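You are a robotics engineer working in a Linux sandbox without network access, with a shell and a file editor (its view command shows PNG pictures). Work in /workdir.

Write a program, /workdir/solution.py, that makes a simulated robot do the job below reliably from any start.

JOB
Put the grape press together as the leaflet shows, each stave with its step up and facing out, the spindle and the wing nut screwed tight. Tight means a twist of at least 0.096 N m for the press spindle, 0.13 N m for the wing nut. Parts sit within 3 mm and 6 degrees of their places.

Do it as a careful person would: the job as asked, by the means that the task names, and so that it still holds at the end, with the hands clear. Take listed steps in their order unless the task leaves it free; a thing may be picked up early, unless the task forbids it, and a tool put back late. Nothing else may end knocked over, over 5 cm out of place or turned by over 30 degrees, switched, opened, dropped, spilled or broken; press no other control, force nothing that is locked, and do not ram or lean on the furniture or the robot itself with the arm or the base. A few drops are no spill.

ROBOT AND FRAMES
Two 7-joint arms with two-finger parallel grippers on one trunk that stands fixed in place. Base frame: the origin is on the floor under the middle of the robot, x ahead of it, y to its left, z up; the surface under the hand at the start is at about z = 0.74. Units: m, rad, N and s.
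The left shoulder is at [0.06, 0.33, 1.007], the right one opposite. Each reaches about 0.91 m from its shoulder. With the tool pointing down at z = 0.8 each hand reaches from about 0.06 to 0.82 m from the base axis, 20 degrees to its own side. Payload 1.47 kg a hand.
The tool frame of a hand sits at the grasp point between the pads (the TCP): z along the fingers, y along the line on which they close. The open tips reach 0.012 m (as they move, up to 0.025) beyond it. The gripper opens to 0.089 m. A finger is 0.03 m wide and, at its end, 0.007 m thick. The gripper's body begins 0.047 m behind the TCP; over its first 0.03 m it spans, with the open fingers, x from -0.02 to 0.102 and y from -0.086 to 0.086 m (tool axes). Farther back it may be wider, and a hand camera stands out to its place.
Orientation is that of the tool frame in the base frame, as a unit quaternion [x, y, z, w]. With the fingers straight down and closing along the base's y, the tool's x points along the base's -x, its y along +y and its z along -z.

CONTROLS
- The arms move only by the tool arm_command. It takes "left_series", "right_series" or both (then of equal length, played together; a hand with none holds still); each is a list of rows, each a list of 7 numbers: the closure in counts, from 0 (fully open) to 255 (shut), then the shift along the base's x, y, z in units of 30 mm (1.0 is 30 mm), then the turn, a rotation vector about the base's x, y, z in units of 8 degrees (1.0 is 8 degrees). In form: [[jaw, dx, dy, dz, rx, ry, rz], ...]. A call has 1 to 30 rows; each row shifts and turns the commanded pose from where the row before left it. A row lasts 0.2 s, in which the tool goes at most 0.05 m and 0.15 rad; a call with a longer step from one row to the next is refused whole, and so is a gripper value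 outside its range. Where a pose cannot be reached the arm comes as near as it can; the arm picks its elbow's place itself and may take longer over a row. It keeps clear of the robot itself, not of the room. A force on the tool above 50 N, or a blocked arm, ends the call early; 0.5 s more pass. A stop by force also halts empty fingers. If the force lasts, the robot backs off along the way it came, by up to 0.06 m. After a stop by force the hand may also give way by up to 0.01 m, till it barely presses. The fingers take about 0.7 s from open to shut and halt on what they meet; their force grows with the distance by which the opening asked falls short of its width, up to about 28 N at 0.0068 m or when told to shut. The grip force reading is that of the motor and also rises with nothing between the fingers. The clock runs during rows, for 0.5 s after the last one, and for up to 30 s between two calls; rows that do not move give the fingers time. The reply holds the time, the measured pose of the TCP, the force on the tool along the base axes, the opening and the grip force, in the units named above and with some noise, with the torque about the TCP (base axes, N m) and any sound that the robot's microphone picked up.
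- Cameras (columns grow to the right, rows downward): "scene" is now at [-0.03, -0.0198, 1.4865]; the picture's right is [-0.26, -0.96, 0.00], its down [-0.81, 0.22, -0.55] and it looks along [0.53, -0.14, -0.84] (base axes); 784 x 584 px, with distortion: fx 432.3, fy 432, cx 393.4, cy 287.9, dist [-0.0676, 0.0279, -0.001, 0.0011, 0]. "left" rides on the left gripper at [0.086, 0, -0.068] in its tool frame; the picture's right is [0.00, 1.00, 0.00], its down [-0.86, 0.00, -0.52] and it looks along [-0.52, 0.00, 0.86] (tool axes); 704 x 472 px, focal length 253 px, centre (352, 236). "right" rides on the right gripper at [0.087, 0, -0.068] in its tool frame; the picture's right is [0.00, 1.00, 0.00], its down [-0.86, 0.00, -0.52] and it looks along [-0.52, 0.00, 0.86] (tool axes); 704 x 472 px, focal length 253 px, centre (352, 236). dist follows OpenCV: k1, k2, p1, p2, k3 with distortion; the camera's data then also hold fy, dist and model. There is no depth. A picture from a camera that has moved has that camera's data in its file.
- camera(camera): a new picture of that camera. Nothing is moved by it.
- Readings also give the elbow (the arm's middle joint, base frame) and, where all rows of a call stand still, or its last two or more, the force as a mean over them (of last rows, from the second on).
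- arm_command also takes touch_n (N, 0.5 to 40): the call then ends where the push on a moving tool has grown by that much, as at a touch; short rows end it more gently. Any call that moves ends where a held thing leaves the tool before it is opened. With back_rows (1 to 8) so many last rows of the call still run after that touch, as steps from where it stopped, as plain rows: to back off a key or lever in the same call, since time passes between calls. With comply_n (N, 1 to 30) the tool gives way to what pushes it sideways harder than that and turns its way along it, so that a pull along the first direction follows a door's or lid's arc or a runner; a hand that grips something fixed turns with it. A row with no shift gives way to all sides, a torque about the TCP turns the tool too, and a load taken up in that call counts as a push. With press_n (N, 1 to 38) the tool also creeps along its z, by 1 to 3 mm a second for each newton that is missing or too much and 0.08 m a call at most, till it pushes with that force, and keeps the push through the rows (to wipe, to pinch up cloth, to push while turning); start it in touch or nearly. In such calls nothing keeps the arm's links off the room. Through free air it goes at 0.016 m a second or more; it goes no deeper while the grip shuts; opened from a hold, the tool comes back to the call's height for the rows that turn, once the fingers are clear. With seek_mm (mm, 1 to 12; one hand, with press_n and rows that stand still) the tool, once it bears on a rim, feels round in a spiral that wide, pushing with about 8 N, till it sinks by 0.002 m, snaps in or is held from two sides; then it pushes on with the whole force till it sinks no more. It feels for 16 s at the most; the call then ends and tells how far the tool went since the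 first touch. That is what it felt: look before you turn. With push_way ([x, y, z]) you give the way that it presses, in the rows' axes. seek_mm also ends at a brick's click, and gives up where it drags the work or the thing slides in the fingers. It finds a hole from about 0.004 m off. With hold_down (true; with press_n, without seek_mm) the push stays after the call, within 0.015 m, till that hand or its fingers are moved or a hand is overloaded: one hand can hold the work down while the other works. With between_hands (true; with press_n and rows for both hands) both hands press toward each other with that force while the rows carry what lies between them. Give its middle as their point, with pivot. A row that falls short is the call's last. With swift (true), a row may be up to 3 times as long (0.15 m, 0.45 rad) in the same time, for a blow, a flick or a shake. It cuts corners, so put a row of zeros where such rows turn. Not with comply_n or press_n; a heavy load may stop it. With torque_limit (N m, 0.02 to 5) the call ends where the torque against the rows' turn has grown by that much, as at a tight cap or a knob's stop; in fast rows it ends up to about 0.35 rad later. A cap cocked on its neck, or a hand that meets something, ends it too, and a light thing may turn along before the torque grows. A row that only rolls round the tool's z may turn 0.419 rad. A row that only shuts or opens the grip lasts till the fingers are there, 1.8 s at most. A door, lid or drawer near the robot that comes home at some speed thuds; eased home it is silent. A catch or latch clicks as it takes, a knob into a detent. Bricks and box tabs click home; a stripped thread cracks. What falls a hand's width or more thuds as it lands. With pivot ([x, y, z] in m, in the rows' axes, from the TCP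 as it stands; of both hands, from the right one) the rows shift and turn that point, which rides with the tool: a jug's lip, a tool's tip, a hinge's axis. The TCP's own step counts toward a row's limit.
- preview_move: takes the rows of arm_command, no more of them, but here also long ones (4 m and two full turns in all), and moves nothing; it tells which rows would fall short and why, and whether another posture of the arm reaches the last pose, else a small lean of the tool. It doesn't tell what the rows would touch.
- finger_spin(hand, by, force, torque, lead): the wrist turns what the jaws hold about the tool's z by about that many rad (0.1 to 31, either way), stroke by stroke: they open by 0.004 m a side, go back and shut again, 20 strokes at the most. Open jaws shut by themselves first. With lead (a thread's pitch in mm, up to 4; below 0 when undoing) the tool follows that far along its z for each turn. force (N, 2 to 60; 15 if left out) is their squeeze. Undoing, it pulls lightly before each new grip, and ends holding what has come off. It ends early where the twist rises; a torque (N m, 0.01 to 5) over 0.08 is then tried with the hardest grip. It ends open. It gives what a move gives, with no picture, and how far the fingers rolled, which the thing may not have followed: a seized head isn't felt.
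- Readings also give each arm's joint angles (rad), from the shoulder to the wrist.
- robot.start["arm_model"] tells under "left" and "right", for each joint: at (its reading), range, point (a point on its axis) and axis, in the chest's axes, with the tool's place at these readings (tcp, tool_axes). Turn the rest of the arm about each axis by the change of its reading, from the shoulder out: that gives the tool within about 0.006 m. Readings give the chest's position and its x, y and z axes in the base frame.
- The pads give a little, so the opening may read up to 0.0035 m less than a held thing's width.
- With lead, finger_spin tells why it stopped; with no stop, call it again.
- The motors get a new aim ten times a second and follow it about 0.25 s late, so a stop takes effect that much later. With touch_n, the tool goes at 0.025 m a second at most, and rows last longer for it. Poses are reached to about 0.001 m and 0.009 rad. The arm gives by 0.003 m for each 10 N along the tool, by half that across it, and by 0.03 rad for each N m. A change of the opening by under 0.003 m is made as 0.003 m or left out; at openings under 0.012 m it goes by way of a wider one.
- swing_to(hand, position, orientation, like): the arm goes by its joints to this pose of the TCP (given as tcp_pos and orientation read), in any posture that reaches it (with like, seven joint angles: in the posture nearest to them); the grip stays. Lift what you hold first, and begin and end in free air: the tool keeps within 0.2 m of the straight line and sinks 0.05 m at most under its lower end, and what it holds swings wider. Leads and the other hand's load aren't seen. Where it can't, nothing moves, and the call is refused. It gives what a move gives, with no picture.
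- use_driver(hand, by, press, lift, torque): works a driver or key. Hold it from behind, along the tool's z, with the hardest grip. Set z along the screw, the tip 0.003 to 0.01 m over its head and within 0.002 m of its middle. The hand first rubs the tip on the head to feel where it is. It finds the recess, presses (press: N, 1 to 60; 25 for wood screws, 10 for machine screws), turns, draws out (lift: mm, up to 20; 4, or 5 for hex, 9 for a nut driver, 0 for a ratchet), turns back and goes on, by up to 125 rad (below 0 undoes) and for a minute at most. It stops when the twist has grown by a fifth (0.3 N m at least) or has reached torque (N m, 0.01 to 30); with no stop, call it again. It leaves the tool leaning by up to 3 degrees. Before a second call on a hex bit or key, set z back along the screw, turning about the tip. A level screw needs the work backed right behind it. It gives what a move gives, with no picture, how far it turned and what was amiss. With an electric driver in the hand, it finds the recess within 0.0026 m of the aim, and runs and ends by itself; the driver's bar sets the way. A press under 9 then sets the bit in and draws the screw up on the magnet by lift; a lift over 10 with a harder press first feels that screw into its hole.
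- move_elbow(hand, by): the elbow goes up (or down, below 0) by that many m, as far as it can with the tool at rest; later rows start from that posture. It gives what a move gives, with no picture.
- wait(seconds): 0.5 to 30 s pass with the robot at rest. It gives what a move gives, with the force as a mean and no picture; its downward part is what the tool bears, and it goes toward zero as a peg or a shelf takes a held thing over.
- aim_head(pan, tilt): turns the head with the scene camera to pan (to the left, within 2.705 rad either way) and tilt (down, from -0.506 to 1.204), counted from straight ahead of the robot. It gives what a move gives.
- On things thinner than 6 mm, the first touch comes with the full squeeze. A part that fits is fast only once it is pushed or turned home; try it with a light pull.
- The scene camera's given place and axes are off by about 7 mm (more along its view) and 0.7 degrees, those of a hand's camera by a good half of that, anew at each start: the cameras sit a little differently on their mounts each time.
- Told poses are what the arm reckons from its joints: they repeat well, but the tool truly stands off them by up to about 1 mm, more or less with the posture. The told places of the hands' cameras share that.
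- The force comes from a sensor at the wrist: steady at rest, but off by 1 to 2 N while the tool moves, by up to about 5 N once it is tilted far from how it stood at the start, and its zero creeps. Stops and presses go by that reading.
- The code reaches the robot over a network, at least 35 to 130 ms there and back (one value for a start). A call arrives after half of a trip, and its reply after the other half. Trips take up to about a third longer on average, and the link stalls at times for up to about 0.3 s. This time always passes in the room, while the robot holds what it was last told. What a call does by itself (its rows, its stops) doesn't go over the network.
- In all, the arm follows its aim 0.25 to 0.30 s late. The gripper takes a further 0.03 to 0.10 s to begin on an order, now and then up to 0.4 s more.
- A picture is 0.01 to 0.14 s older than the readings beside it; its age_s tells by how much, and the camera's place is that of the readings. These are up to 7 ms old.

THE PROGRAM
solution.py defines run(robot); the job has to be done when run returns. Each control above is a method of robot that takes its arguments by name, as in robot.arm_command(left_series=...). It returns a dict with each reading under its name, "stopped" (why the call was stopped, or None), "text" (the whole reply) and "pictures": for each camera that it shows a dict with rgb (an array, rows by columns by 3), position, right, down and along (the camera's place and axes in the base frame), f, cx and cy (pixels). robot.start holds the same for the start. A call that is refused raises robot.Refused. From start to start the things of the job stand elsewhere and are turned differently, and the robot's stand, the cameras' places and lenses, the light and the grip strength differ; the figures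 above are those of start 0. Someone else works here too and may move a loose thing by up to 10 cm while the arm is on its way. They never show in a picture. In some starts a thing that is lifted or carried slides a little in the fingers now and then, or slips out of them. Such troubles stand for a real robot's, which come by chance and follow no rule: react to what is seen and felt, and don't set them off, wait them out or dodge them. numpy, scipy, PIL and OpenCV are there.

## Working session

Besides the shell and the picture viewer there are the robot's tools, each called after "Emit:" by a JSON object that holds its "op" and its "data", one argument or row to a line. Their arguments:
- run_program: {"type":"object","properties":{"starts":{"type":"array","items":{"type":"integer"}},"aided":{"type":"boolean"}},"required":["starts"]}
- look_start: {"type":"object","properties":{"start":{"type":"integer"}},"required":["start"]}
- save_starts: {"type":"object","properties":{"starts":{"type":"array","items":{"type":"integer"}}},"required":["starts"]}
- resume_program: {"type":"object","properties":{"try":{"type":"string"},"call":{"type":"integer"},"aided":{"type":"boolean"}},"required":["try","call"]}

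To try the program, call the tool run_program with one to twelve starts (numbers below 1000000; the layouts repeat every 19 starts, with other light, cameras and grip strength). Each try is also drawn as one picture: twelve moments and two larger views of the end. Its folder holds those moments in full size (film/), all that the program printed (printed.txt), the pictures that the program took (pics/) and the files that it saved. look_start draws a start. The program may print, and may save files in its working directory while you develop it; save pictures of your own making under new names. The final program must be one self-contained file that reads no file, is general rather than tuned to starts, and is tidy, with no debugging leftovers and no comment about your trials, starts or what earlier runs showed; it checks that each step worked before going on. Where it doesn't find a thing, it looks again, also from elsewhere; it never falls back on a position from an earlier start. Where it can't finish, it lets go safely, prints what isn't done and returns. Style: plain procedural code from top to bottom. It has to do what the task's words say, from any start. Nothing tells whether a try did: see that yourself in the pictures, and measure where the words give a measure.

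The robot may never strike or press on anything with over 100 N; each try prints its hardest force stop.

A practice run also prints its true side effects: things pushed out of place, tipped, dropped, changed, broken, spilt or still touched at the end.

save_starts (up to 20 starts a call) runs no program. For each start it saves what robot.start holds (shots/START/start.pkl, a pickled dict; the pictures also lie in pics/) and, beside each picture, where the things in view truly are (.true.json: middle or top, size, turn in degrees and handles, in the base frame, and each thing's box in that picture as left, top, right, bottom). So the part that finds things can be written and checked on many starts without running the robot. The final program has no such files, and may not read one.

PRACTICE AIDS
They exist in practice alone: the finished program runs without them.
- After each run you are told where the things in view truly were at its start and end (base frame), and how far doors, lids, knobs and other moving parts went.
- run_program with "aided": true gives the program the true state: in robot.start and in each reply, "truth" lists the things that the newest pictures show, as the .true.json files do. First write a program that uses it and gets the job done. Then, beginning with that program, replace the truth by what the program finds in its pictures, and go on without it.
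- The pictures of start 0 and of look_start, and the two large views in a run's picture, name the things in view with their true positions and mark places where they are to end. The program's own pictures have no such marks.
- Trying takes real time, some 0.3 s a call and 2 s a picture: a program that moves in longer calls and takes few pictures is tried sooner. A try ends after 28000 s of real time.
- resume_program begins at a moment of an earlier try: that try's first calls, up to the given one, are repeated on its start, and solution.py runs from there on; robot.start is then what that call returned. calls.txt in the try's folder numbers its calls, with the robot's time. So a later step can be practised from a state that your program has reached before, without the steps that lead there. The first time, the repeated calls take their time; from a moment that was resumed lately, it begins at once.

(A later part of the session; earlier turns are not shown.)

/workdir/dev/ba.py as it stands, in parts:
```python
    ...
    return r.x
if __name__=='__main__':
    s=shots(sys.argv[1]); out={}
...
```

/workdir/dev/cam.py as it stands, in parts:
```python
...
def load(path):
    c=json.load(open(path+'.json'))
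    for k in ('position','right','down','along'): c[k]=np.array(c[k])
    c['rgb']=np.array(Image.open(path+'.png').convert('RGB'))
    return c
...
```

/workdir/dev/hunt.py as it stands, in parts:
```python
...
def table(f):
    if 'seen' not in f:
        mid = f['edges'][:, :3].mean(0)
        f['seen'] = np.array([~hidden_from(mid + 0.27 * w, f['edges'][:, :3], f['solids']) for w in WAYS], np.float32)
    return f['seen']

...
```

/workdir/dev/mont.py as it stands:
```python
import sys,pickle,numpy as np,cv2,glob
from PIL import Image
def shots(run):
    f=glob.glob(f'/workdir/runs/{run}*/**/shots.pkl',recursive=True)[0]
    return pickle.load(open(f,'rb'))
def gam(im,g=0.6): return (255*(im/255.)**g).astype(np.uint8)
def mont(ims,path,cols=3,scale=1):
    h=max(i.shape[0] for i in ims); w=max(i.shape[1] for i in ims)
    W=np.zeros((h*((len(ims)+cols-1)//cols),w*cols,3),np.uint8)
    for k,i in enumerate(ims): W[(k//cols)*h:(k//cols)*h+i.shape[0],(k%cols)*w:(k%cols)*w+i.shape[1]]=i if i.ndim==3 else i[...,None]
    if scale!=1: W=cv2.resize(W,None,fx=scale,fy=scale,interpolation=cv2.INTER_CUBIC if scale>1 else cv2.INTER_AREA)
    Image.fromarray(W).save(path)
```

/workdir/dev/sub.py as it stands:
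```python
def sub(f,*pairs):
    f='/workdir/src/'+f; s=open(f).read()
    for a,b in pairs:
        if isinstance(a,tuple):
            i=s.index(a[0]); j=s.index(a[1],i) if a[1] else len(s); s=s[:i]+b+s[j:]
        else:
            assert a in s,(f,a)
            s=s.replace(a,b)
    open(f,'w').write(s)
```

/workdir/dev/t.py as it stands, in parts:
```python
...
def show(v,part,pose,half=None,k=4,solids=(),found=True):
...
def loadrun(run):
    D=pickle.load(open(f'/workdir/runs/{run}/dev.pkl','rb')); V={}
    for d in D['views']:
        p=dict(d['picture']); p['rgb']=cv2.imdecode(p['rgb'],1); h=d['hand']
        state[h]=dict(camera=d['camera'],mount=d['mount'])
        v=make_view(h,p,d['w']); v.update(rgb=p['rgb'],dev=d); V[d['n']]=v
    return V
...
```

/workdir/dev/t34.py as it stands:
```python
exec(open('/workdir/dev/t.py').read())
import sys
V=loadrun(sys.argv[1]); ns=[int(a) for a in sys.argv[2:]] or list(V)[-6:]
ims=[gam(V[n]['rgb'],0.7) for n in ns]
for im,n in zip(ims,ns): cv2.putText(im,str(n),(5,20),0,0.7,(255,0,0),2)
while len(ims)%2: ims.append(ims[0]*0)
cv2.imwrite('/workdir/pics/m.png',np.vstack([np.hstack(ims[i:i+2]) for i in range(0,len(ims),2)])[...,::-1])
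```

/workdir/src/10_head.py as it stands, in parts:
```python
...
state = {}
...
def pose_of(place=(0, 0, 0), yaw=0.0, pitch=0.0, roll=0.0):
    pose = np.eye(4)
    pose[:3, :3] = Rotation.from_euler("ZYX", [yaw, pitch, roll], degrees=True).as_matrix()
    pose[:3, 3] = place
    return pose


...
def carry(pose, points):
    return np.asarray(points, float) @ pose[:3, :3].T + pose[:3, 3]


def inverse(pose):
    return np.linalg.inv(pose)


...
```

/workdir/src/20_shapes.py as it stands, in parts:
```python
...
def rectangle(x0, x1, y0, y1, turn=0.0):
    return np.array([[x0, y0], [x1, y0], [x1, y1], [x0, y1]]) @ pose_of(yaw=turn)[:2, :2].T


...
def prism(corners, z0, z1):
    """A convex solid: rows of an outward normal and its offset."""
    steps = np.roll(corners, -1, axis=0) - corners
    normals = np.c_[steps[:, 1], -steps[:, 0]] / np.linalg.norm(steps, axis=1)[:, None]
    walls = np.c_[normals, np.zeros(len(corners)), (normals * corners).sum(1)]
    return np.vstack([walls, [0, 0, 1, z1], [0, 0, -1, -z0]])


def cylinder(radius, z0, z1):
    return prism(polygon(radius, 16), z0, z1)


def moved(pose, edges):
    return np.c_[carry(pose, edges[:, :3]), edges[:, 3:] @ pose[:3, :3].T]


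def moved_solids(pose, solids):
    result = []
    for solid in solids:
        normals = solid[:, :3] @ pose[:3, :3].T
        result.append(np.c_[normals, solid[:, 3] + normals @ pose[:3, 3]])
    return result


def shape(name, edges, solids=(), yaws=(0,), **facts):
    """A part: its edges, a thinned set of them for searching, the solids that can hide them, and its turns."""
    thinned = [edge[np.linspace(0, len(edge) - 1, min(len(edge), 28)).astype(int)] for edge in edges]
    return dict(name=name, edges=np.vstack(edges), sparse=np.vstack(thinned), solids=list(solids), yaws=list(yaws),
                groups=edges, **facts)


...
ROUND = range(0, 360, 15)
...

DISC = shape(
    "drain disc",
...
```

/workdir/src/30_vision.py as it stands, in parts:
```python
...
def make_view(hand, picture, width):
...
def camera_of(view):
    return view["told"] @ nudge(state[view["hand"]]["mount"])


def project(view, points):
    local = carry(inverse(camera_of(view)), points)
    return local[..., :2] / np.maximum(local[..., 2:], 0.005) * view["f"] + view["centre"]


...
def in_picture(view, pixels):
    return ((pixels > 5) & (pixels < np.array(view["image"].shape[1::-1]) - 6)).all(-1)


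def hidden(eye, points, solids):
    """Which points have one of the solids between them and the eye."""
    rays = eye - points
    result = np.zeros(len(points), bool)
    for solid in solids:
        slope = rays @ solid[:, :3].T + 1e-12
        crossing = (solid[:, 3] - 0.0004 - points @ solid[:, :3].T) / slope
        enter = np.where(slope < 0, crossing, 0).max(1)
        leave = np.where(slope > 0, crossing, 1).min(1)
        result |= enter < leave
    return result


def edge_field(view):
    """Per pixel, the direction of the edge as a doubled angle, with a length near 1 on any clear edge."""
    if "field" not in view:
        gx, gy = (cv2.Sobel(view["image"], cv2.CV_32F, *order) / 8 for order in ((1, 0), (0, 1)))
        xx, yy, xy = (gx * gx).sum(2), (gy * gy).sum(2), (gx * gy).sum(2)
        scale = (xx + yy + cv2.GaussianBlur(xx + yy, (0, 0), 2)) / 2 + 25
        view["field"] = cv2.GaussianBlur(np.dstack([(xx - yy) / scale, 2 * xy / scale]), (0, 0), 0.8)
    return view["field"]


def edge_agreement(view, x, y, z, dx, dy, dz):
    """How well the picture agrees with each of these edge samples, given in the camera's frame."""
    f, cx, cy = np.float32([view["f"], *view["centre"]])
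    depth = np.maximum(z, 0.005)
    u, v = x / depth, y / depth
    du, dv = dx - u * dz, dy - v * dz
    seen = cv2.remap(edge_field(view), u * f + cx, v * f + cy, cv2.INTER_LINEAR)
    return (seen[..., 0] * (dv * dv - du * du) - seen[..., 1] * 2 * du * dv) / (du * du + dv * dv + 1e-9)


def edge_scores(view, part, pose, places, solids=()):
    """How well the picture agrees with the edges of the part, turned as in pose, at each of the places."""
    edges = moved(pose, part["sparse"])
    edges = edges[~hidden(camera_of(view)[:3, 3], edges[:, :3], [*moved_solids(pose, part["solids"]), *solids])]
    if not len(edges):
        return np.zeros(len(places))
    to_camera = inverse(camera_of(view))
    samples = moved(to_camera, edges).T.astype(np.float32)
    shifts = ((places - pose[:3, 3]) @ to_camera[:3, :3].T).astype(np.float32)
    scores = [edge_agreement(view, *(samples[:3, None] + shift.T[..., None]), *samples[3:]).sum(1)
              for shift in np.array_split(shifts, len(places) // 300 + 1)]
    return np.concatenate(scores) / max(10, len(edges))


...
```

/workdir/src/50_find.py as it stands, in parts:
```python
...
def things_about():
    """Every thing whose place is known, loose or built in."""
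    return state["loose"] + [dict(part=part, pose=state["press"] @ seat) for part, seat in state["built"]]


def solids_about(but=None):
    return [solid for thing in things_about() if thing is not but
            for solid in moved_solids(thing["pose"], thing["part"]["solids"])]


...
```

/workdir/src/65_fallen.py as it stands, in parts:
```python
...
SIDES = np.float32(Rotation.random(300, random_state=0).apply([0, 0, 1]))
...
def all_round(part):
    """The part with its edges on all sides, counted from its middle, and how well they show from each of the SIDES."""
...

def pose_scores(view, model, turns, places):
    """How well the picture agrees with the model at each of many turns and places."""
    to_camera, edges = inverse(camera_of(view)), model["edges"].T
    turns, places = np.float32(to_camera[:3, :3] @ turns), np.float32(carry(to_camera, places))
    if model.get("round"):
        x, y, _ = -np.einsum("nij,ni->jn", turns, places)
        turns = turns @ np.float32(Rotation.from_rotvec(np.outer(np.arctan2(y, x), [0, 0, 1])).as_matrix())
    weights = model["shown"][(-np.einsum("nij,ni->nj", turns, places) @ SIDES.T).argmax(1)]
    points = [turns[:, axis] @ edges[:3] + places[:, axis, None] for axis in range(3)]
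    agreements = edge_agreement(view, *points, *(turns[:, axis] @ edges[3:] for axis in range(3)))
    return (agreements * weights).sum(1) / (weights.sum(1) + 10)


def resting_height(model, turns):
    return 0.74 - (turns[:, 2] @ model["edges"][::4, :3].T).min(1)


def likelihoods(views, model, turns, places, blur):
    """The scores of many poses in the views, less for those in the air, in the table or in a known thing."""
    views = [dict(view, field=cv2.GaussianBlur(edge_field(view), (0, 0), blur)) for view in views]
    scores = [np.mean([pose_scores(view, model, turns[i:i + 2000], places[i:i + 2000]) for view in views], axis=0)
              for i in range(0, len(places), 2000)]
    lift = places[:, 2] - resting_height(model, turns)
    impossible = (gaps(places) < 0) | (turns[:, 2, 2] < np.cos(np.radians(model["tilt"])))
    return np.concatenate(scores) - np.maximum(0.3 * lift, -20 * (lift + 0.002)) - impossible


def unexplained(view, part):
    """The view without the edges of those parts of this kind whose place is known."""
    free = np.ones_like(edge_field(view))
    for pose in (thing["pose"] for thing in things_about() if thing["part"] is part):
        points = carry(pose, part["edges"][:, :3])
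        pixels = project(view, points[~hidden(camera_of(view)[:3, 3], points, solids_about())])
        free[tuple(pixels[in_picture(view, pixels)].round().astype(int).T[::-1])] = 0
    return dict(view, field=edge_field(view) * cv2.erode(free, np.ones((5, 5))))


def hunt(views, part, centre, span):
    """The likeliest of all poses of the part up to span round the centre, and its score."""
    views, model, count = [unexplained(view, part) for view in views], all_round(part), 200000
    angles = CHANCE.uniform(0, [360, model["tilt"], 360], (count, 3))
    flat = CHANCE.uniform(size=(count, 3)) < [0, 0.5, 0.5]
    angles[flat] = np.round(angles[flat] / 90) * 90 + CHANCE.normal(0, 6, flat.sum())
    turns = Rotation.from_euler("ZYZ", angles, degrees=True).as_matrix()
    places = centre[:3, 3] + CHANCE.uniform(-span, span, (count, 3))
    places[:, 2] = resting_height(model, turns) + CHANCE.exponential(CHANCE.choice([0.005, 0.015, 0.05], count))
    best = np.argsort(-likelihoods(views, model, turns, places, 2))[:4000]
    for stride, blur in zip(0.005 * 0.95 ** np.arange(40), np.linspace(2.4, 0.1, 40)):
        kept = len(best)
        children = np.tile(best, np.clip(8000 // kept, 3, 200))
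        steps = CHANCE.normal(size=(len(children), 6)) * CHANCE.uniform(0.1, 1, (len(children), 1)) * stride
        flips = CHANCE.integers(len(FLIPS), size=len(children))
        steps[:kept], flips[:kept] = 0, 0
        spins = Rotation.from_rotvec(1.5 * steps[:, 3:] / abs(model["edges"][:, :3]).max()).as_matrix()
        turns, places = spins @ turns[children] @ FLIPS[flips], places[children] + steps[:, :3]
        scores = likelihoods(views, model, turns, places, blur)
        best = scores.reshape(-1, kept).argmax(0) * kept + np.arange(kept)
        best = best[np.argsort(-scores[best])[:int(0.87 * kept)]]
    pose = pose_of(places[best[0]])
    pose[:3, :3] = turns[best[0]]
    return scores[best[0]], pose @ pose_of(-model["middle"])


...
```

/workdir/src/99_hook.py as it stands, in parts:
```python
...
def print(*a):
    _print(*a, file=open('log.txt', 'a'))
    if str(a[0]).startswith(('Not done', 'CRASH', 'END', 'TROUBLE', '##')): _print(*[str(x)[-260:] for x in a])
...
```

```bash
cd /workdir && L=runs/046_start192/log.txt; n=$(grep -n "STEP 02" $L | head -1 | cut -d: -f1); sed -n "$n,+62p" $L | cut -c1-200; grep -E "TROUBLE" $L | head -20
```

```text
STEP 02 the pocket hoop  call 91 cpu 76
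 c92 184 r sight/travel [611.6 -138.9 940.6|149.7 t0.6] F[0.6, 0.1, 0.3] T[-0.02, 0.09, 0.0] w51.2 
 c93 186 r travel/swing [571.7 -436.2 940.0|122.5 t0.2] F[0.5, -0.3, 0.3] T[0.04, 0.07, -0.01] w51.2 
 c94 189 r sight/travel [572.0 -437.9 843.5|122.5 t0.2] F[0.3, 0.0, 0.2] T[-0.02, 0.05, -0.01] w51.2 
 c95 191 r sight/set_jaws [571.1 -437.8 843.3|122.5 t0.2] F[0.3, 0.2, 0.3] T[-0.05, 0.05, 0.0] w40.0 
   FIT v96 sight/refit pocket hoop [634.9 -398.0 739.7|2.3 t0.0] q0.86 moved [0.5 -0.2 -0.3|-0.0 t0.0]
 c97 193 r fetch/grasp [572.0 -438.0 808.5|122.5 t0.2] F[0.6, 0.0, 0.0] T[-0.01, 0.11, 0.01] w40.0 
 c98 195 r fetch/grasp [572.4 -438.0 778.7|122.5 t0.2] F[0.6, -0.2, 0.3] T[0.02, 0.1, 0.0] w40.0 
 c99 197 r fetch/grasp [572.0 -437.8 768.8|122.5 t0.2] F[0.6, 0.2, 0.1] T[-0.03, 0.1, 0.01] w40.0 
 c100 199 r grasp/set_jaws [571.9 -437.7 768.9|122.4 t0.2] F[0.4, 0.8, 0.4] T[-0.04, -0.02, 0.02] w23.9 
 c101 200 r grasp/rise [572.3 -438.2 788.6|122.4 t0.0] F[0.2, 0.2, -2.7] T[-0.16, 0.22, 0.0] w23.9 
 c102 202 r bring/travel [572.2 -438.5 949.0|122.4 t0.0] F[0.7, -0.1, -3.2] T[-0.12, 0.3, 0.0] w23.7 
 c103 204 r travel/swing [547.2 -177.0 948.8|120.2 t0.0] F[0.7, 0.3, -3.3] T[-0.16, 0.29, 0.02] w23.7 
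 c104 206 r bring/travel [547.2 -178.0 868.3|120.2 t0.0] F[0.1, 0.1, -2.8] T[-0.14, 0.23, 0.0] w23.7 
  HELD pocket hoop [0. 0. 0.] tilt 0.0
   FIT v105 bring/see_press press [611.7 -140.4 740.0|-0.0 t0.0] q0.82 moved [-0.1 0.0 -0.0|0.0 t0.0]
 c106 211 r put_on/set_in [547.5 -177.3 847.2|120.2 t0.0] F[0.8, -0.2, -3.0] T[-0.1, 0.33, 0.0] w23.7 
 c107 213 r put_on/set_in [546.9 -178.4 847.0|120.2 t0.0] F[0.4, 0.3, -3.3] T[-0.16, 0.28, -0.01] w23.7 
 c108 217 r sink/rise [547.2 -178.5 831.7|120.0 t0.0] F[0.1, -0.2, -3.3] T[-0.15, 0.21, -0.04] w23.7 
 c109 221 r sink/rise [547.6 -178.4 809.6|120.0 t0.6] F[1.4, -0.5, 1.6] T[-0.15, 0.09, 0.0] w23.1 
  SET pocket hoop right calls 4 off [-0.9 -0.1  0.5]
 c110 223 r let_go/set_jaws [547.5 -178.4 807.8|120.0 t0.1] F[0.1, 0.1, 0.2] T[-0.01, 0.04, 0.0] w32.8 
 c111 225 r let_go/rise [547.3 -178.2 832.6|120.0 t0.1] F[0.6, 0.2, -0.1] T[-0.03, 0.1, 0.0] w32.8 
 c112 226 r put_on/confirm [547.8 -177.6 882.4|120.0 t0.1] F[0.6, -0.2, -0.1] T[0.02, 0.09, 0.0] w32.8 
   FIT v113 confirm/see_press press [611.5 -140.3 739.8|-0.0 t0.0] q0.86 moved [-0.2 0.1 -0.2|-0.0 t0.0]
   FIT v113 stands_at/refit pocket hoop [611.6 -140.4 780.0|-5.2 t0.0] q0.65 moved [0.1 -0.1 0.2|-1.2 t0.0]
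 c114 228 r look_over/travel [547.4 -178.2 940.8|120.0 t0.1] F[0.6, 0.1, 0.0] T[-0.01, 0.1, -0.01] w32.8 
 c115 229 r travel/swing [611.2 -170.6 940.4|88.8 t10.1] F[0.6, 0.1, 0.0] T[-0.01, 0.09, 0.01] w32.8 
   FIT v117 confirm/see_press press [611.8 -140.3 740.4|-0.0 t0.0] q0.85 moved [0.3 0.0 0.4|-0.0 t0.0]
   FIT v117 stands_at/refit pocket hoop [612.0 -140.4 780.5|-4.7 t0.0] q0.63 moved [0.1 -0.2 0.1|-0.6 t0.0]
 c118 235 r travel/swing [593.2 -117.0 939.9|-51.0 t9.9] F[0.4, -0.4, 0.1] T[0.07, 0.05, -0.01] w32.8 
   FIT v120 confirm/see_press press [611.9 -140.3 740.5|-0.0 t0.0] q0.84 moved [0.1 -0.1 0.5|0.0 t0.0]
   FIT v120 stands_at/refit pocket hoop [611.8 -140.2 780.4|-5.0 t0.0] q0.65 moved [-0.1 0.2 -0.1|-0.9 t0.0]
TROUBLE c120 the pocket hoop isn't seen in its seat
 c121 238 r free_hand/confirm [592.9 -116.9 990.2|-51.0 t9.9] F[0.1, 0.0, 0.1] T[0.0, 0.03, 0.0] w32.8 
   FIT v122 confirm/see_press press [611.9 -140.3 740.5|-0.0 t0.0] q0.85 moved [0.0 0.0 0.5|-0.0 t0.0]
   FIT v122 stands_at/refit pocket hoop [611.8 -140.2 780.9|-6.4 t0.0] q0.70 moved [-0.2 0.1 0.4|-2.3 t0.0]
 c123 242 r travel/swing [612.1 -169.9 940.4|88.9 t10.1] F[0.0, -0.1, 0.3] T[0.0, 0.01, 0.0] w32.8 
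   FIT v125 confirm/see_press press [611.7 -140.1 740.0|-0.0 t0.0] q0.86 moved [-0.2 0.2 0.0|-0.0 t0.0]
   FIT v125 stands_at/refit pocket hoop [611.8 -140.3 780.2|-5.0 t0.0] q0.64 moved [0.1 -0.2 0.2|-0.9 t0.0]
 c126 247 r travel/swing [593.2 -116.8 940.5|-50.9 t10.2] F[0.2, 0.1, -0.1] T[-0.02, 0.04, -0.01] w32.8 
   FIT v128 confirm/see_press press [611.8 -140.2 740.5|-0.0 t0.0] q0.85 moved [0.1 -0.1 0.5|0.0 t0.0]
   FIT v128 stands_at/refit pocket hoop [611.7 -139.9 780.5|-5.2 t0.0] q0.69 moved [-0.1 0.3 -0.0|-1.1 t0.0]
TROUBLE c128 the pocket hoop isn't seen in its seat
STEP 02 the pocket hoop  call 128 cpu 80
 c129 252 r travel/swing [471.0 -500.3 1050.5|0.1 t25.2] F[-0.1, 0.1, -0.3] T[-0.01, -0.01, 0.0] w32.8 
   FIT v131 candidates/refit pocket hoop [251.4 -660.1 740.0|-75.0 t0.0] q0.00 moved [0.0 0.0 0.0|0.0 t0.0]
   FIT v131 candidates/refit pocket hoop [251.4 -635.1 740.0|-76.0 t0.0] q0.00 moved [0.0 -0.0 0.0|-0.0 t0.0]
   FIT v131 candidates/refit pocket hoop [183.4 -533.1 740.0|0.0 t0.0] q0.00 moved [0.0 0.0 0.0|0.0 t0.0]
 c132 264 r travel/swing [411.7 -119.9 1050.4|0.1 t25.0] F[0.4, -0.1, 0.0] T[0.02, 0.07, 0.01] w32.8 
   FIT v134 candidates/refit pocket hoop [236.3 -467.7 739.9|-51.6 t0.0] q0.40 moved [-3.2 2.7 -0.0|-2.6 t0.0]
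   FIT v134 candidates/refit pocket hoop [260.0 -415.8 740.0|-48.9 t0.0] q0.40 moved [0.3 0.6 0.0|1.1 t0.0]
   FIT v134 candidates/refit pocket hoop [216.5 -517.8 740.0|-58.8 t0.0] q0.55 moved [-4.4 0.8 -0.0|-2.8 t0.0]
 c135 274 r travel/swing [592.0 -379.9 1050.4|0.0 t25.1] F[0.5, 0.0, 0.1] T[0.0, 0.07, 0.01] w32.8 
   FIT v137 candidates/refit pocket hoop [752.1 -488.3 739.9|4.3 t0.0] q0.20 moved [-0.4 0.4 -0.0|0.3 t0.0]
   FIT v137 candidates/refit pocket hoop [304.6 -353.7 740.0|0.0 t0.0] q0.00 moved [0.0 0.0 0.0|0.0 t0.0]
   FIT v137 candidates/refit pocket hoop [524.2 -264.3 740.0|-82.5 t0.0] q0.31 moved [-0.3 0.7 0.1|-0.5 t0.0]
 c138 288 r travel/swing [371.7 -380.0 1050.7|0.0 t25.1] F[0.7, -0.2, 0.4] T[0.03, 0.13, 0.02] w32.8 
   FIT v140 candidates/refit pocket hoop [150.7 -548.8 740.0|-81.0 t0.0] q0.00 moved [0.0 0.0 0.0|-0.0 t0.0]
   FIT v140 candidates/refit pocket hoop [150.7 -526.8 740.0|-74.0 t0.0] q0.00 moved [0.0 0.0 0.0|0.0 t0.0]
   FIT v140 candidates/refit pocket hoop [160.7 -691.8 740.0|-56.0 t0.0] q0.00 moved [0.0 -0.0 0.0|-0.0 t0.0]
 c141 297 r travel/swing [299.7 -460.1 1100.6|-0.2 t0.4] F[0.4, 0.5, 0.4] T[-0.08, 0.1, 0.0] w32.8 
 c142 300 l travel/swing [471.7 220.6 1051.0|-0.1 t25.0] F[0.3, 0.1, -0.2] T[-0.04, 0.02, -0.01] w88.9 
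TROUBLE c120 the pocket hoop isn't seen in its seat
TROUBLE c128 the pocket hoop isn't seen in its seat
TROUBLE c323 the pocket hoop lies out of reach
TROUBLE c519 the pocket hoop lies out of reach
TROUBLE c713 the pocket hoop lies out of reach
TROUBLE c907 the pocket hoop lies out of reach
TROUBLE c1077 the right arm was stopped on its way
TROUBLE c1272 the pocket hoop lies out of reach
TROUBLE c1468 the pocket hoop lies out of reach
```

```bash
cd /workdir && python dev/t34.py 046_start183 573 576 579 582 585 588; for p in "drain disc" "pocket hoop" "top hoop" "pressing plate" block "wing nut"; do echo "$p: fails $(cat runs/04[56]_*/log.txt | grep "HELD $p" | grep -c '\[0. 0. 0.\] tilt 0.0') of $(cat runs/04[56]_*/log.txt | grep -c "HELD $p")"; done; grep -h "HELD pocket" runs/04[56]_*/log.txt | tr '\n' ';'
```

```text
drain disc: fails 0 of 23
pocket hoop: fails 1 of 23
top hoop: fails 1 of 22
pressing plate: fails 0 of 20
block: fails 0 of 40
wing nut: fails 0 of 20
  HELD pocket hoop [-0.2 -0.  -0.1] tilt 0.7;  HELD pocket hoop [ 0.  -0.1  0. ] tilt 0.1;  HELD pocket hoop [ 0.4 -0.4  0.1] tilt 0.2;  HELD pocket hoop [-0.4  0.5  0.3] tilt 0.3;  HELD pocket hoop [-0.2  0.5  0.2] tilt 0.3;  HELD pocket hoop [ 0.3 -0.8  1.3] tilt 0.4;  HELD pocket hoop [-0.5  0.   0.1] tilt 0.1;  HELD pocket hoop [ 0.3 -0.1  0.1] tilt 0.2;  HELD pocket hoop [-0.1 -0.1 -0.7] tilt 0.4;  HELD pocket hoop [ 0.  -0.   0.2] tilt 0.2;  HELD pocket hoop [-0.2  0.3 -0.6] tilt 0.1;  HELD pocket hoop [0.1 0.4 0.4] tilt 0.2;  HELD pocket hoop [ 0.  -0.2  0.4] tilt 0.0;  HELD pocket hoop [-0.1  0.2  0.8] tilt 0.2;  HELD pocket hoop [ 0.5 -0.8  1.2] tilt 0.9;  HELD pocket hoop [ 0.6 -0.3  0.2] tilt 0.1;  HELD pocket hoop [-0.   0.4  0.4] tilt 0.0;  HELD pocket hoop [-0.3  0.3  0.5] tilt 0.1;  HELD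 pocket hoop [-0.5  0.4 -0.6] tilt 0.2;  HELD pocket hoop [-0.4  0.3  0.1] tilt 0.1;  HELD pocket hoop [-0.3  0.5  0.5] tilt 0.1;  HELD pocket hoop [0. 0. 0.] tilt 0.0;  HELD pocket hoop [0.8 0.3 0.1] tilt 0.1;
```

View /workdir/pics/m.png

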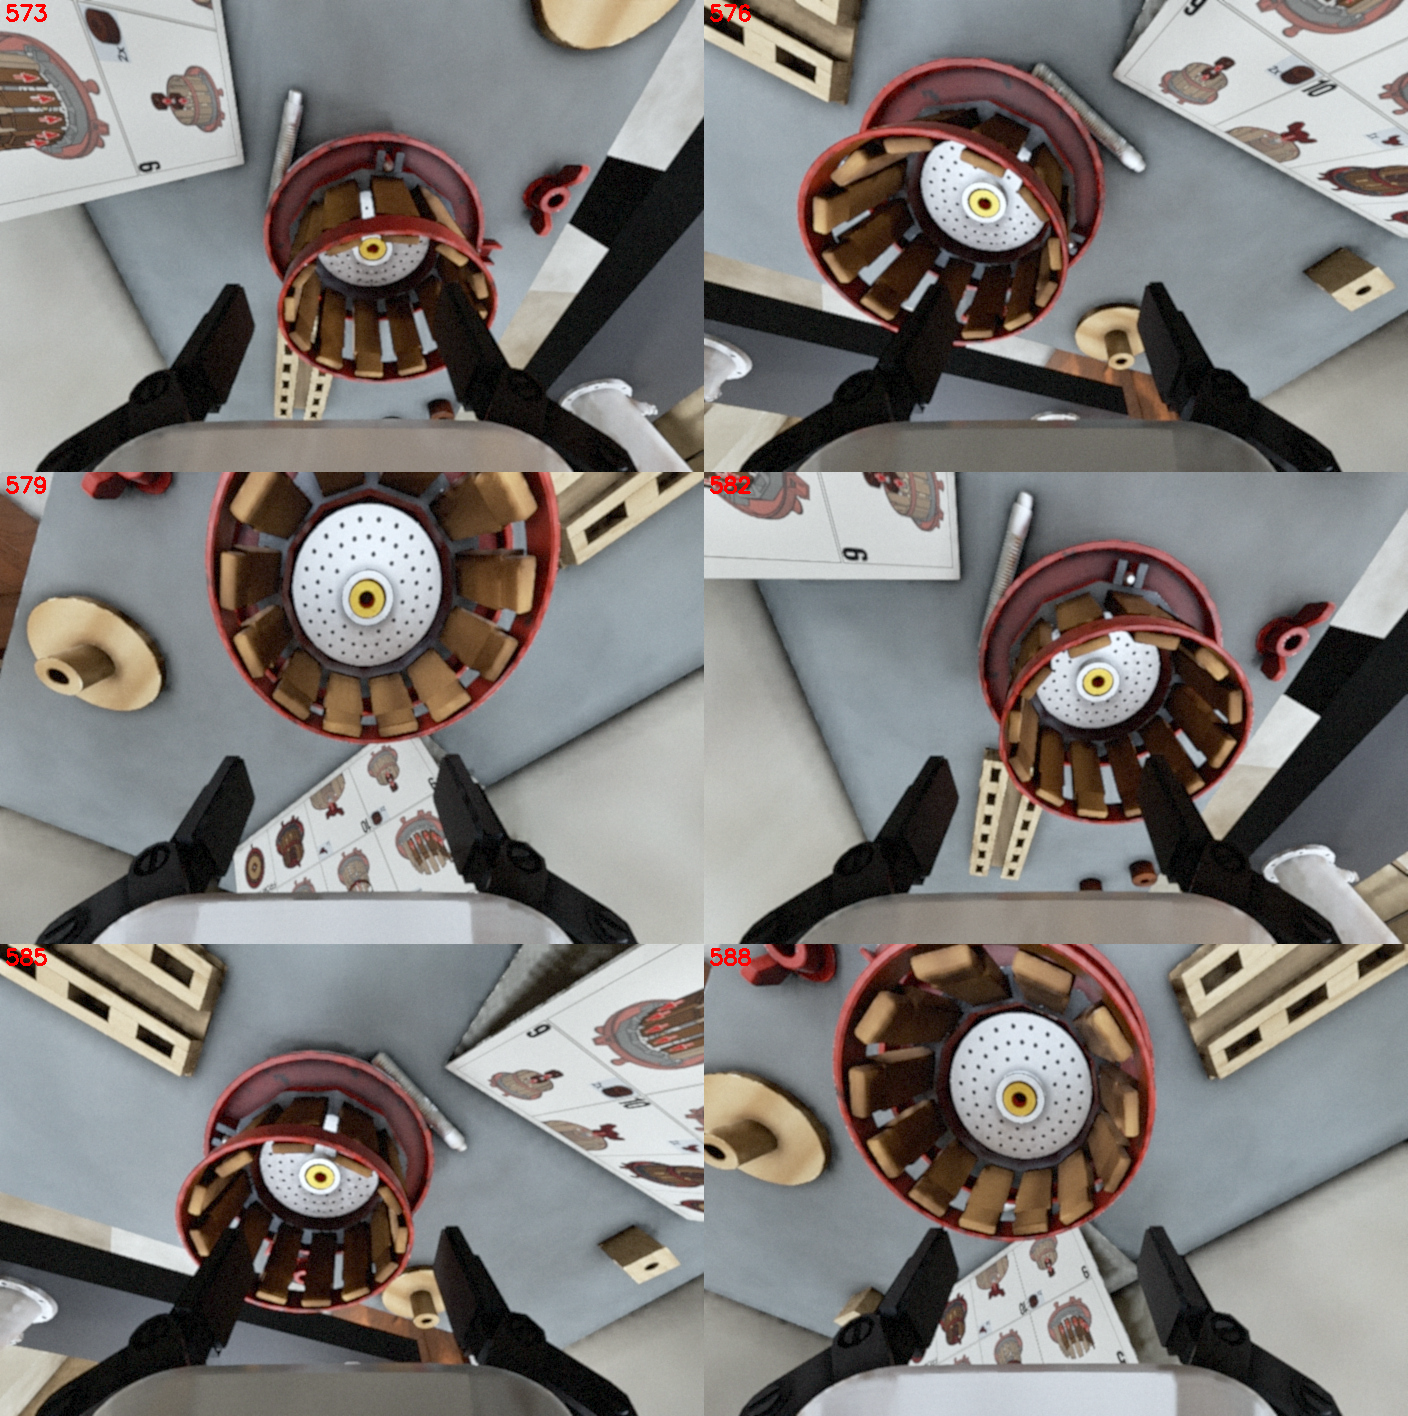

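```bash
cd /workdir && cat > dev/t63.py <<'E'
import pickle,glob,numpy as np
np.set_printoptions(suppress=True,precision=0,linewidth=200)
for f in sorted(glob.glob('/workdir/runs/0[34]*/dev.pkl')):
    D=pickle.load(open(f,'rb')); H=D.get('hunts',[])
    if not H: continue
    seen=set(); out=[]
    for nm,ns,c,span,s,p,b in H:
        if (ns[-1],span) in seen or span>0.1: continue
        seen.add((ns[-1],span)); out.append('%d %s %.2f'%(ns[-1],nm[:3],s))
    print(f.split('/')[-2],len(H),'; '.join(out[:22]))
E
python dev/t63.py; grep -E "^(## )?hunt" runs/046_start183/log.txt | head -44 | cut -c1-90
```

```text
040_start13 10 151 win 0.76; 182 spi 0.55; 218 spi 0.54; 273 sta 0.59; 308 top 0.82
041_start166 2 606 top 0.78
042_start171 2 429 sta 0.59
043_start171 6 429 sta 0.35; 447 sta 0.59; 484 sta 0.71
044_start171 6 429 sta 0.36; 447 sta 0.60; 484 sta 0.71
045_start165 8 477 sta 0.73; 589 top 0.59
045_start176 52 394 sta 0.45; 412 sta 0.51; 475 sta 0.38; 493 sta 0.44; 511 sta 0.40; 529 sta 0.49; 718 sta 0.61; 757 sta 0.64; 944 sta 0.60; 1122 sta 0.68; 1147 sta 0.69; 1172 sta 0.69; 1197 sta 0.69
046_start183 219 588 spi 0.33; 606 spi 0.26; 624 spi 0.35; 642 spi 0.28; 660 spi 0.25; 679 spi 0.38; 697 spi 0.37; 716 spi 0.32; 734 spi 0.23; 753 spi 0.36; 771 spi 0.35; 797 spi 0.35; 815 spi 0.26; 833 spi 0.35; 851 spi 0.28; 869 spi 0.25; 888 spi 0.38; 906 spi 0.38; 925 spi 0.32; 943 spi 0.23; 962 spi 0.36; 980 spi 0.36
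046_start192 247 172 poc 0.39; 191 poc 0.21; 210 poc 0.19; 228 poc 0.17; 247 poc 0.30; 266 poc 0.24; 285 poc 0.30; 304 poc 0.16; 323 poc 0.51; 366 poc 0.38; 385 poc 0.38; 405 poc 0.22; 424 poc 0.23; 443 poc 0.30; 462 poc 0.25; 481 poc 0.30; 500 poc 0.15; 519 poc 0.52; 562 poc 0.38; 581 poc 0.20; 600 poc 0.21; 618 poc 0.18
hunt v579 spindle [597.1 -82.7 876.1|83.1 t36.8] 0.33 z-0.80
hunt v579 spindle [674.2 -35.8 764.2|138.0 t83.0] 0.30 z-0.12
hunt v579 spindle [674.2 -35.8 763.7|-17.1 t83.0] 0.30 z-0.12
## hunt v588 spindle [619.6 -20.8 902.7|39.9 t33.9] 0.33 z-0.83
hunt v597 spindle [699.0 -107.9 744.0|120.6 t74.4] 0.35 z0.27
hunt v597 spindle [698.9 -107.9 743.8|96.0 t74.4] 0.35 z0.27
hunt v597 spindle [698.9 -107.9 743.5|-177.2 t74.1] 0.35 z0.27
## hunt v606 spindle [700.0 -92.5 740.4|-6.3 t51.1] 0.26 z0.63
hunt v615 spindle [674.1 -39.8 753.4|165.6 t87.1] 0.45 z-0.05
hunt v615 spindle [674.1 -39.8 753.5|28.5 t87.0] 0.45 z-0.05
hunt v615 spindle [674.0 -39.7 753.2|-14.5 t87.3] 0.45 z-0.05
## hunt v624 spindle [675.0 -35.0 750.1|-14.9 t89.2] 0.35 z-0.01
hunt v633 spindle [513.3 -78.5 899.3|33.2 t33.7] 0.29 z-0.83
hunt v633 spindle [420.2 -48.8 857.6|-158.0 t34.5] 0.32 z-0.82
hunt v633 spindle [421.2 -50.3 856.7|-41.6 t36.1] 0.33 z-0.81
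## hunt v642 spindle [364.3 -94.6 750.0|-103.0 t24.6] 0.28 z0.91
hunt v651 spindle [435.5 -263.5 859.1|18.3 t34.1] 0.30 z-0.83
hunt v651 spindle [382.7 -161.3 838.8|-145.5 t46.2] 0.28 z-0.69
hunt v651 spindle [435.7 -263.7 859.0|9.7 t34.0] 0.30 z-0.83
## hunt v660 spindle [414.6 -297.3 862.5|123.3 t30.0] 0.25 z-0.87
hunt v670 spindle [611.8 253.5 762.4|174.2 t87.2] 0.37 z0.05
hunt v670 spindle [611.8 253.5 762.4|174.0 t87.2] 0.37 z0.05
hunt v670 spindle [611.8 253.4 762.5|-5.8 t87.3] 0.37 z0.05
## hunt v679 spindle [612.4 253.8 768.8|-5.7 t87.7] 0.38 z-0.04
hunt v688 spindle [572.7 114.9 762.9|169.7 t89.5] 0.34 z0.01
hunt v688 spindle [572.7 114.9 762.9|-4.7 t89.5] 0.34 z0.01
hunt v688 spindle [572.8 114.9 762.9|-6.0 t89.4] 0.34 z0.01
## hunt v697 spindle [596.9 113.8 772.1|173.2 t85.9] 0.37 z-0.07
hunt v707 spindle [704.2 -520.5 754.3|-176.5 t85.6] 0.32 z-0.08
hunt v707 spindle [704.4 -520.4 754.0|174.6 t85.7] 0.32 z-0.08
hunt v707 spindle [704.3 -520.4 754.5|167.5 t85.6] 0.32 z-0.08
## hunt v716 spindle [705.6 -520.2 749.2|-0.4 t89.5] 0.32 z-0.01
hunt v725 spindle [341.6 -456.7 838.2|-13.0 t46.8] 0.27 z-0.68
hunt v725 spindle [341.2 -457.2 838.1|-70.0 t46.7] 0.27 z-0.69
hunt v725 spindle [306.2 -440.5 743.0|-11.3 t89.0] 0.26 z0.02
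## hunt v734 spindle [282.8 -422.8 889.4|-21.5 t30.0] 0.23 z-0.87
hunt v744 spindle [629.9 413.1 769.1|157.6 t87.3] 0.37 z-0.05
hunt v744 spindle [630.0 413.0 769.3|-6.7 t87.2] 0.37 z-0.05
hunt v744 spindle [629.8 413.1 769.0|79.3 t87.4] 0.37 z-0.04
## hunt v753 spindle [614.5 273.6 763.0|174.1 t87.7] 0.36 z0.04
hunt v762 spindle [579.8 193.2 765.6|-7.8 t88.0] 0.31 z-0.04
hunt v762 spindle [579.6 193.1 765.9|172.1 t87.7] 0.31 z-0.04
hunt v762 spindle [579.8 193.1 765.7|172.6 t87.9] 0.31 z-0.04
## hunt v771 spindle [642.7 350.5 787.2|-7.5 t89.7] 0.35 z0.00
```

```bash
cd /workdir && cat > /tmp/e.py <<'E'
exec(open('/workdir/dev/sub.py').read())
sub('30_vision.py',
 (('def hidden(','def edge_field'),'''def cover(eye, points, solids):
    """For each point, the share of the way to the eye at which the last of the solids is left, or 0."""
    rays = eye - points
    result = np.zeros(len(points))
    for solid in solids:
        slope = rays @ solid[:, :3].T + 1e-12
        crossing = (solid[:, 3] - 0.0004 - points @ solid[:, :3].T) / slope
        enter = np.where(slope < 0, crossing, 0).max(1)
        leave = np.where(slope > 0, crossing, 1).min(1)
        result = np.maximum(result, leave * (enter < leave))
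    return result


def hidden(eye, points, solids):
    return cover(eye, points, solids) > 0


'''),
 (('def edge_agreement(','def edge_scores'),'''def edge_agreement(view, x, y, z, dx, dy, dz):
    """How well the picture agrees with these edge samples, given in the camera's frame, and the field at them."""
    f, cx, cy = np.float32([view["f"], *view["centre"]])
    depth = np.maximum(z, 0.005)
    u, v = x / depth, y / depth
    du, dv = dx - u * dz, dy - v * dz
    seen = cv2.remap(edge_field(view), u * f + cx, v * f + cy, cv2.INTER_LINEAR)
    return (seen[..., 0] * (dv * dv - du * du) - seen[..., 1] * 2 * du * dv) / (du * du + dv * dv + 1e-9), seen


'''),
 ('''*samples[3:]).sum(1)''','''*samples[3:])[0].sum(1)'''))
sub('20_shapes.py',
 ('''DISC = shape(''','''TRAY = [cylinder(0.11, 0.034, 0.04)] + [prism(rectangle(0.107, 0.112, -0.015, 0.015, turn), 0.034, 0.056) for turn in ROUND]

DISC = shape('''))
sub('65_fallen.py',
 (('def pose_scores(','def resting_height'),'''def pose_scores(view, model, turns, places):
    """For each of many turns and places of the model, how much of it the picture bears out, and how much was due."""
    to_camera, edges = inverse(camera_of(view)), model["edges"].T
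    turns, places = np.float32(to_camera[:3, :3] @ turns), np.float32(carry(to_camera, places))
    if model.get("round"):
        x, y, _ = -np.einsum("nij,ni->jn", turns, places)
        turns = turns @ np.float32(Rotation.from_rotvec(np.outer(np.arctan2(y, x), [0, 0, 1])).as_matrix())
    weights = model["shown"][(-np.einsum("nij,ni->nj", turns, places) @ SIDES.T).argmax(1)]
    points = [turns[:, axis] @ edges[:3] + places[:, axis, None] for axis in range(3)]
    agreements, seen = edge_agreement(view, *points, *(turns[:, axis] @ edges[3:] for axis in range(3)))
    shown = weights * (points[2] < seen[..., 2] + 0.004)
    return (agreements * shown).sum(1), (1 - HID) * shown.sum(1) + HID * weights.sum(1) + 10


HID = 0.3


'''),
 (('def likelihoods(','def hunt('),'''def likelihoods(views, model, turns, places, blur):
    """The scores of many poses in the views, less for those in the air or in the table."""
    views = [dict(view, field=np.dstack([cv2.GaussianBlur(view["field"], (0, 0), blur), view["depth"]]))
             for view in views]
    scores = [np.divide(*np.sum([pose_scores(view, model, turns[i:i + 2000], places[i:i + 2000]) for view in views], 0))
              for i in range(0, len(places), 2000)]
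    lift = places[:, 2] - resting_height(model, turns)
    too_steep = turns[:, 2, 2] < np.cos(np.radians(model["tilt"]))
    return np.concatenate(scores) - np.maximum(0.3 * lift, -20 * (lift + 0.002)) - too_steep


def known_depth(view):
    """Per pixel, how far off the nearest known thing is."""
    height, width = view["image"].shape[:2]
    pixels = np.mgrid[1:width:3, 1:height:3].T
    points = carry(camera_of(view), np.insert((pixels.reshape(-1, 2) - view["centre"]) / view["f"], 2, 1, axis=1))
    solids = view["solids"] + solids_about() + moved_solids(state["press"], TRAY)
    depth = 1 - cover(camera_of(view)[:3, 3], points, solids).reshape(pixels.shape[:2])
    return cv2.resize(np.float32(depth), (width, height), interpolation=cv2.INTER_NEAREST)


def unexplained(view, part):
    """The view with the depth of the known things, and without the edges of known parts of this kind."""
    free = np.ones_like(edge_field(view))
    for pose in (thing["pose"] for thing in things_about() if thing["part"] is part):
        points = carry(pose, part["edges"][:, :3])
        pixels = project(view, points[~hidden(camera_of(view)[:3, 3], points, solids_about())])
        free[tuple(pixels[in_picture(view, pixels)].round().astype(int).T[::-1])] = 0
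    return dict(view, field=edge_field(view) * cv2.erode(free, np.ones((5, 5))), depth=known_depth(view))


'''))
E
python /tmp/e.py
cat > dev/th3.py <<'E'
import os; os.environ['OMP_NUM_THREADS']='1'; os.environ['OPENBLAS_NUM_THREADS']='1'
exec(open('/workdir/dev/t.py').read()); cv2.setNumThreads(1)
P={p['name']:p for p in list(globals().values()) if isinstance(p,dict) and 'sparse' in p}
CASES=dict(T='046_start183:579,597,615,624 046_start192:172 045_start176:718,1122 045_start165:477,589 044_start171:429,447 040_start13:151,182,218,273,308 041_start166:606',
 F='046_start183:588,633,651,670,679,697,716,753 046_start192:247,323 045_start176:394,412,475,511')
for a in ' '.join(CASES.get(x,x) for x in sys.argv[1:]).split():
    r,n=a.split(':'); V=loadrun(r); D=pickle.load(open(f'runs/{r}/dev.pkl','rb'))
    for n in n.split(','):
        nm,ns,centre,span,s,p,blob=[h for h in D['hunts'] if h[1][-1]==int(n)][0]; state.update(pickle.loads(blob))
        state['built']=[(P[q['name']],z) for q,z in state['built']]
        f=lambda s,p:'%.2f %s z%.2f'%(s,(p[:3,3]*1000).round(),p[2,2]); t=time.time()
        print(r[-3:],n,nm[:7],f(s,p),'->',*[f(*hunt([V[k] for k in ns],P[nm],centre,span)) for _ in range(1)],'%.0fs'%(time.time()-t),flush=True)
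E
(python dev/th3.py T > /tmp/a.txt 2>&1 &  python dev/th3.py F > /tmp/b.txt 2>&1; wait); cat /tmp/a.txt; echo; cat /tmp/b.txt
```

```text
183 579 spindle 0.33 [597. -83. 876.] z-0.80 -> 0.39 [675. -35. 751.] z-0.02 19s
183 597 spindle 0.35 [ 699. -108.  744.] z0.27 -> 0.43 [675. -34. 751.] z-0.01 16s
183 615 spindle 0.45 [674. -40. 753.] z-0.05 -> 0.47 [ 638. -175.  745.] z0.06 11s
183 624 spindle 0.35 [675. -35. 750.] z-0.01 -> 0.41 [675. -35. 754.] z-0.06 10s
bash:  3621 Killed                     python dev/th3.py F > /tmp/b.txt 2>&1
bash:  3620 Killed                     python dev/th3.py T > /tmp/a.txt 2>&1
```

```bash
cd /workdir && free -m && ps aux --sort=-rss | head -5 | cut -c1-150 && grep -n "HID\|def known_depth\|def cover\|^TRAY" src/*.py | cut -c1-140 && cat > dev/mkcases.py <<'E'
import pickle,sys,os
CASES=dict(T='046_start183:579,597,615,624 046_start192:172 045_start176:718,1122 045_start165:477,589 044_start171:429,447 040_start13:151,182,218,273,308 041_start166:606',
 F='046_start183:588,633,651,670,679,697,716,753 046_start192:247,323 045_start176:394,412,475,511')
os.makedirs('/workdir/cases',exist_ok=True)
for kind,spec in (CASES.items() if len(sys.argv)<2 else [(sys.argv[1],' '.join(sys.argv[2:]))]):
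    for a in spec.split():
        r,ns=a.split(':'); D=pickle.load(open(f'/workdir/runs/{r}/dev.pkl','rb'))
        for n in ns.split(','):
            h=[h for h in D['hunts'] if h[1][-1]==int(n)][0]
            pickle.dump((h,[v for v in D['views'] if v['n'] in h[1]]),open(f'/workdir/cases/{kind}_{r}_{n}.pkl','wb'))
E
python dev/mkcases.py; ls cases | wc -l; du -sh cases
```

```text
               total        used        free      shared  buff/cache   available
Mem:            3984         239        3846          13          44        3745
Swap:              0           0           0
USER       PID %CPU %MEM    VSZ   RSS TTY      STAT START   TIME COMMAND
root         1  0.5  0.3  65408 13124 ?        S<Ll 06:44   1:41 /process_api --firecracker-init --addr 0.0.0.0:2024 --max-ws-buffer-size 32768 --bloc
agent     3645  0.0  0.1   7112  4216 ?        R    12:16   0:00 ps aux --sort=-rss
agent     3647  0.0  0.0   7696  3416 ?        S    12:16   0:00 cut -c1-150
src/20_shapes.py:104:TRAY = [cylinder(0.11, 0.034, 0.04)] + [prism(rectangle(0.107, 0.112, -0.015, 0.015, turn), 0.034, 0.056) for turn in R
src/30_vision.py:54:def cover(eye, points, solids):
src/65_fallen.py:31:    return (agreements * shown).sum(1), (1 - HID) * shown.sum(1) + HID * weights.sum(1) + 10
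src/65_fallen.py:34:HID = 0.3
src/65_fallen.py:52:def known_depth(view):
31
39M	cases
```

```bash
cd /workdir && cat > dev/th3.py <<'E'
import os; os.environ['OMP_NUM_THREADS']='1'; os.environ['OPENBLAS_NUM_THREADS']='1'
exec(open('/workdir/dev/t.py').read()); cv2.setNumThreads(1)
P={p['name']:p for p in list(globals().values()) if isinstance(p,dict) and 'sparse' in p}
def case(f):
    (nm,ns,centre,span,s,p,blob),ds=pickle.load(open(f,'rb')); state.update(pickle.loads(blob)); V=[]
    state['built']=[(P[q['name']],z) for q,z in state['built']]
    for th in state['loose']: th['part']=P.get(th['part']['name'],th['part'])
    for d in ds:
        q=dict(d['picture']); q['rgb']=cv2.imdecode(q['rgb'],1); v=make_view(d['hand'],q,d['w']); v['rgb']=q['rgb']; V.append(v)
    return V,P[nm],centre,span,s,p
if __name__=='__main__':
  for f in sorted(sum((glob.glob('/workdir/cases/'+a) for a in sys.argv[1:]),[])):
    V,part,centre,span,s,p=case(f); g=lambda s,p:'%.2f %s z%.2f'%(s,(p[:3,3]*1000).round(),p[2,2]); t=time.time()
    print(f[15:-4].replace('start',''),part['name'][:7],g(s,p),'->',g(*hunt(V,part,centre,span)),'%.0fs'%(time.time()-t),flush=True)
E
(python dev/th3.py 'T*' > /tmp/a.txt 2>&1 &  python dev/th3.py 'F*' > /tmp/b.txt 2>&1; wait); cat /tmp/a.txt; echo; cat /tmp/b.txt
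```

```text
T_040_13_151 wing nu 0.76 [314. -42. 741.] z1.00 -> 0.76 [314. -42. 741.] z1.00 15s
T_040_13_182 spindle 0.55 [ 541. -264.  747.] z0.00 -> 0.57 [ 541. -264.  747.] z-0.00 11s
T_040_13_218 spindle 0.54 [ 323. -436.  748.] z0.00 -> 0.54 [ 323. -435.  748.] z0.01 11s
T_040_13_273 stave 0.59 [463.  69. 741.] z1.00 -> 0.57 [463.  69. 741.] z1.00 10s
T_040_13_308 top hoo 0.82 [338. 142. 741.] z1.00 -> 0.82 [338. 142. 740.] z1.00 9s
T_041_166_606 top hoo 0.78 [259.  72. 753.] z0.99 -> 0.78 [259.  72. 753.] z0.99 7s
T_044_171_429 stave 0.36 [511. -12. 774.] z-0.17 -> 0.61 [551.  -9. 771.] z0.42 9s
T_044_171_447 stave 0.60 [552. -10. 771.] z0.42 -> 0.55 [551. -10. 772.] z0.39 9s
T_045_165_477 stave 0.73 [440.  13. 749.] z-0.01 -> 0.76 [440.  13. 748.] z0.00 10s
T_045_165_589 top hoo 0.59 [469. -64. 813.] z0.95 -> 0.65 [469. -64. 813.] z0.95 9s
T_045_176_1122 stave 0.68 [ 386. -456.  746.] z0.01 -> 0.67 [ 386. -456.  746.] z0.01 10s
T_045_176_718 stave 0.61 [ 384. -276.  757.] z-0.05 -> 0.60 [ 384. -276.  757.] z-0.04 10s
T_046_183_579 spindle 0.33 [597. -83. 876.] z-0.80 -> 0.39 [675. -35. 750.] z-0.01 11s
T_046_183_597 spindle 0.35 [ 699. -108.  744.] z0.27 -> 0.43 [675. -34. 746.] z0.03 11s
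T_046_183_615 spindle 0.45 [674. -40. 753.] z-0.05 -> 0.47 [ 637. -175.  745.] z0.07 10s
T_046_183_624 spindle 0.35 [675. -35. 750.] z-0.01 -> 0.41 [675. -35. 755.] z-0.06 9s
T_046_192_172 pocket  0.39 [ 612. -144.  800.] z0.98 -> 0.79 [ 612. -140.  780.] z1.00 9s

F_045_176_394 stave 0.45 [ 422. -195.  780.] z1.00 -> 0.30 [ 469. -156.  753.] z0.37 14s
F_045_176_412 stave 0.51 [ 460. -207.  780.] z1.00 -> 0.32 [ 493. -211.  745.] z0.53 11s
F_045_176_475 stave 0.38 [ 516. -222.  783.] z0.96 -> 0.33 [ 552. -234.  832.] z-0.49 11s
F_045_176_511 stave 0.40 [ 591. -493.  798.] z-0.47 -> 0.39 [ 591. -495.  798.] z-0.47 12s
F_046_183_588 spindle 0.33 [620. -21. 903.] z-0.83 -> 0.27 [542.   5. 743.] z0.84 10s
F_046_183_633 spindle 0.29 [513. -79. 899.] z-0.83 -> 0.30 [506.  89. 860.] z-0.70 10s
F_046_183_651 spindle 0.30 [ 435. -264.  859.] z-0.83 -> 0.28 [ 277. -395.  769.] z1.00 10s
F_046_183_670 spindle 0.37 [612. 253. 762.] z0.05 -> 0.39 [608. 108. 754.] z-0.01 10s
F_046_183_679 spindle 0.38 [612. 254. 769.] z-0.04 -> 0.40 [627. 112. 743.] z0.04 10s
F_046_183_697 spindle 0.37 [597. 114. 772.] z-0.07 -> 0.38 [610. 108. 754.] z-0.03 10s
F_046_183_716 spindle 0.32 [ 706. -520.  749.] z-0.01 -> 0.32 [ 706. -520.  749.] z-0.01 10s
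F_046_183_753 spindle 0.36 [615. 274. 763.] z0.04 -> 0.40 [627. 272. 748.] z0.03 10s
F_046_192_247 pocket  0.30 [504.  98. 729.] z1.00 -> 0.30 [504.  97. 732.] z1.00 9s
F_046_192_323 pocket  0.51 [875. 180. 775.] z0.74 -> 0.67 [872. 229. 778.] z0.74 10s
```

```bash
cd /workdir && cat > dev/th4.py <<'E'
import sys; A=sys.argv[1:]; sys.argv=sys.argv[:1]
exec(open('/workdir/dev/th3.py').read())
ims=[]
for a in A:
    V,part,centre,span,s,p=case(glob.glob('/workdir/cases/*'+a+'.pkl')[0]); s,p=hunt(V,part,centre,span); m=all_round(part)
    row=[cv2.resize(show(v,dict(m,edges=moved(pose_of(m['middle']),m['edges'])),p,half=100,k=2),(400,400)) for v in V]
    cv2.putText(row[0],'%s %.2f'%(a,s),(5,20),0,0.7,(255,0,0),2); ims.append(np.hstack(row))
cv2.imwrite('/workdir/pics/m.png',np.vstack(ims)[...,::-1])
E
python dev/th4.py 192_323 183_615 183_679
```

```text
(no output)
```

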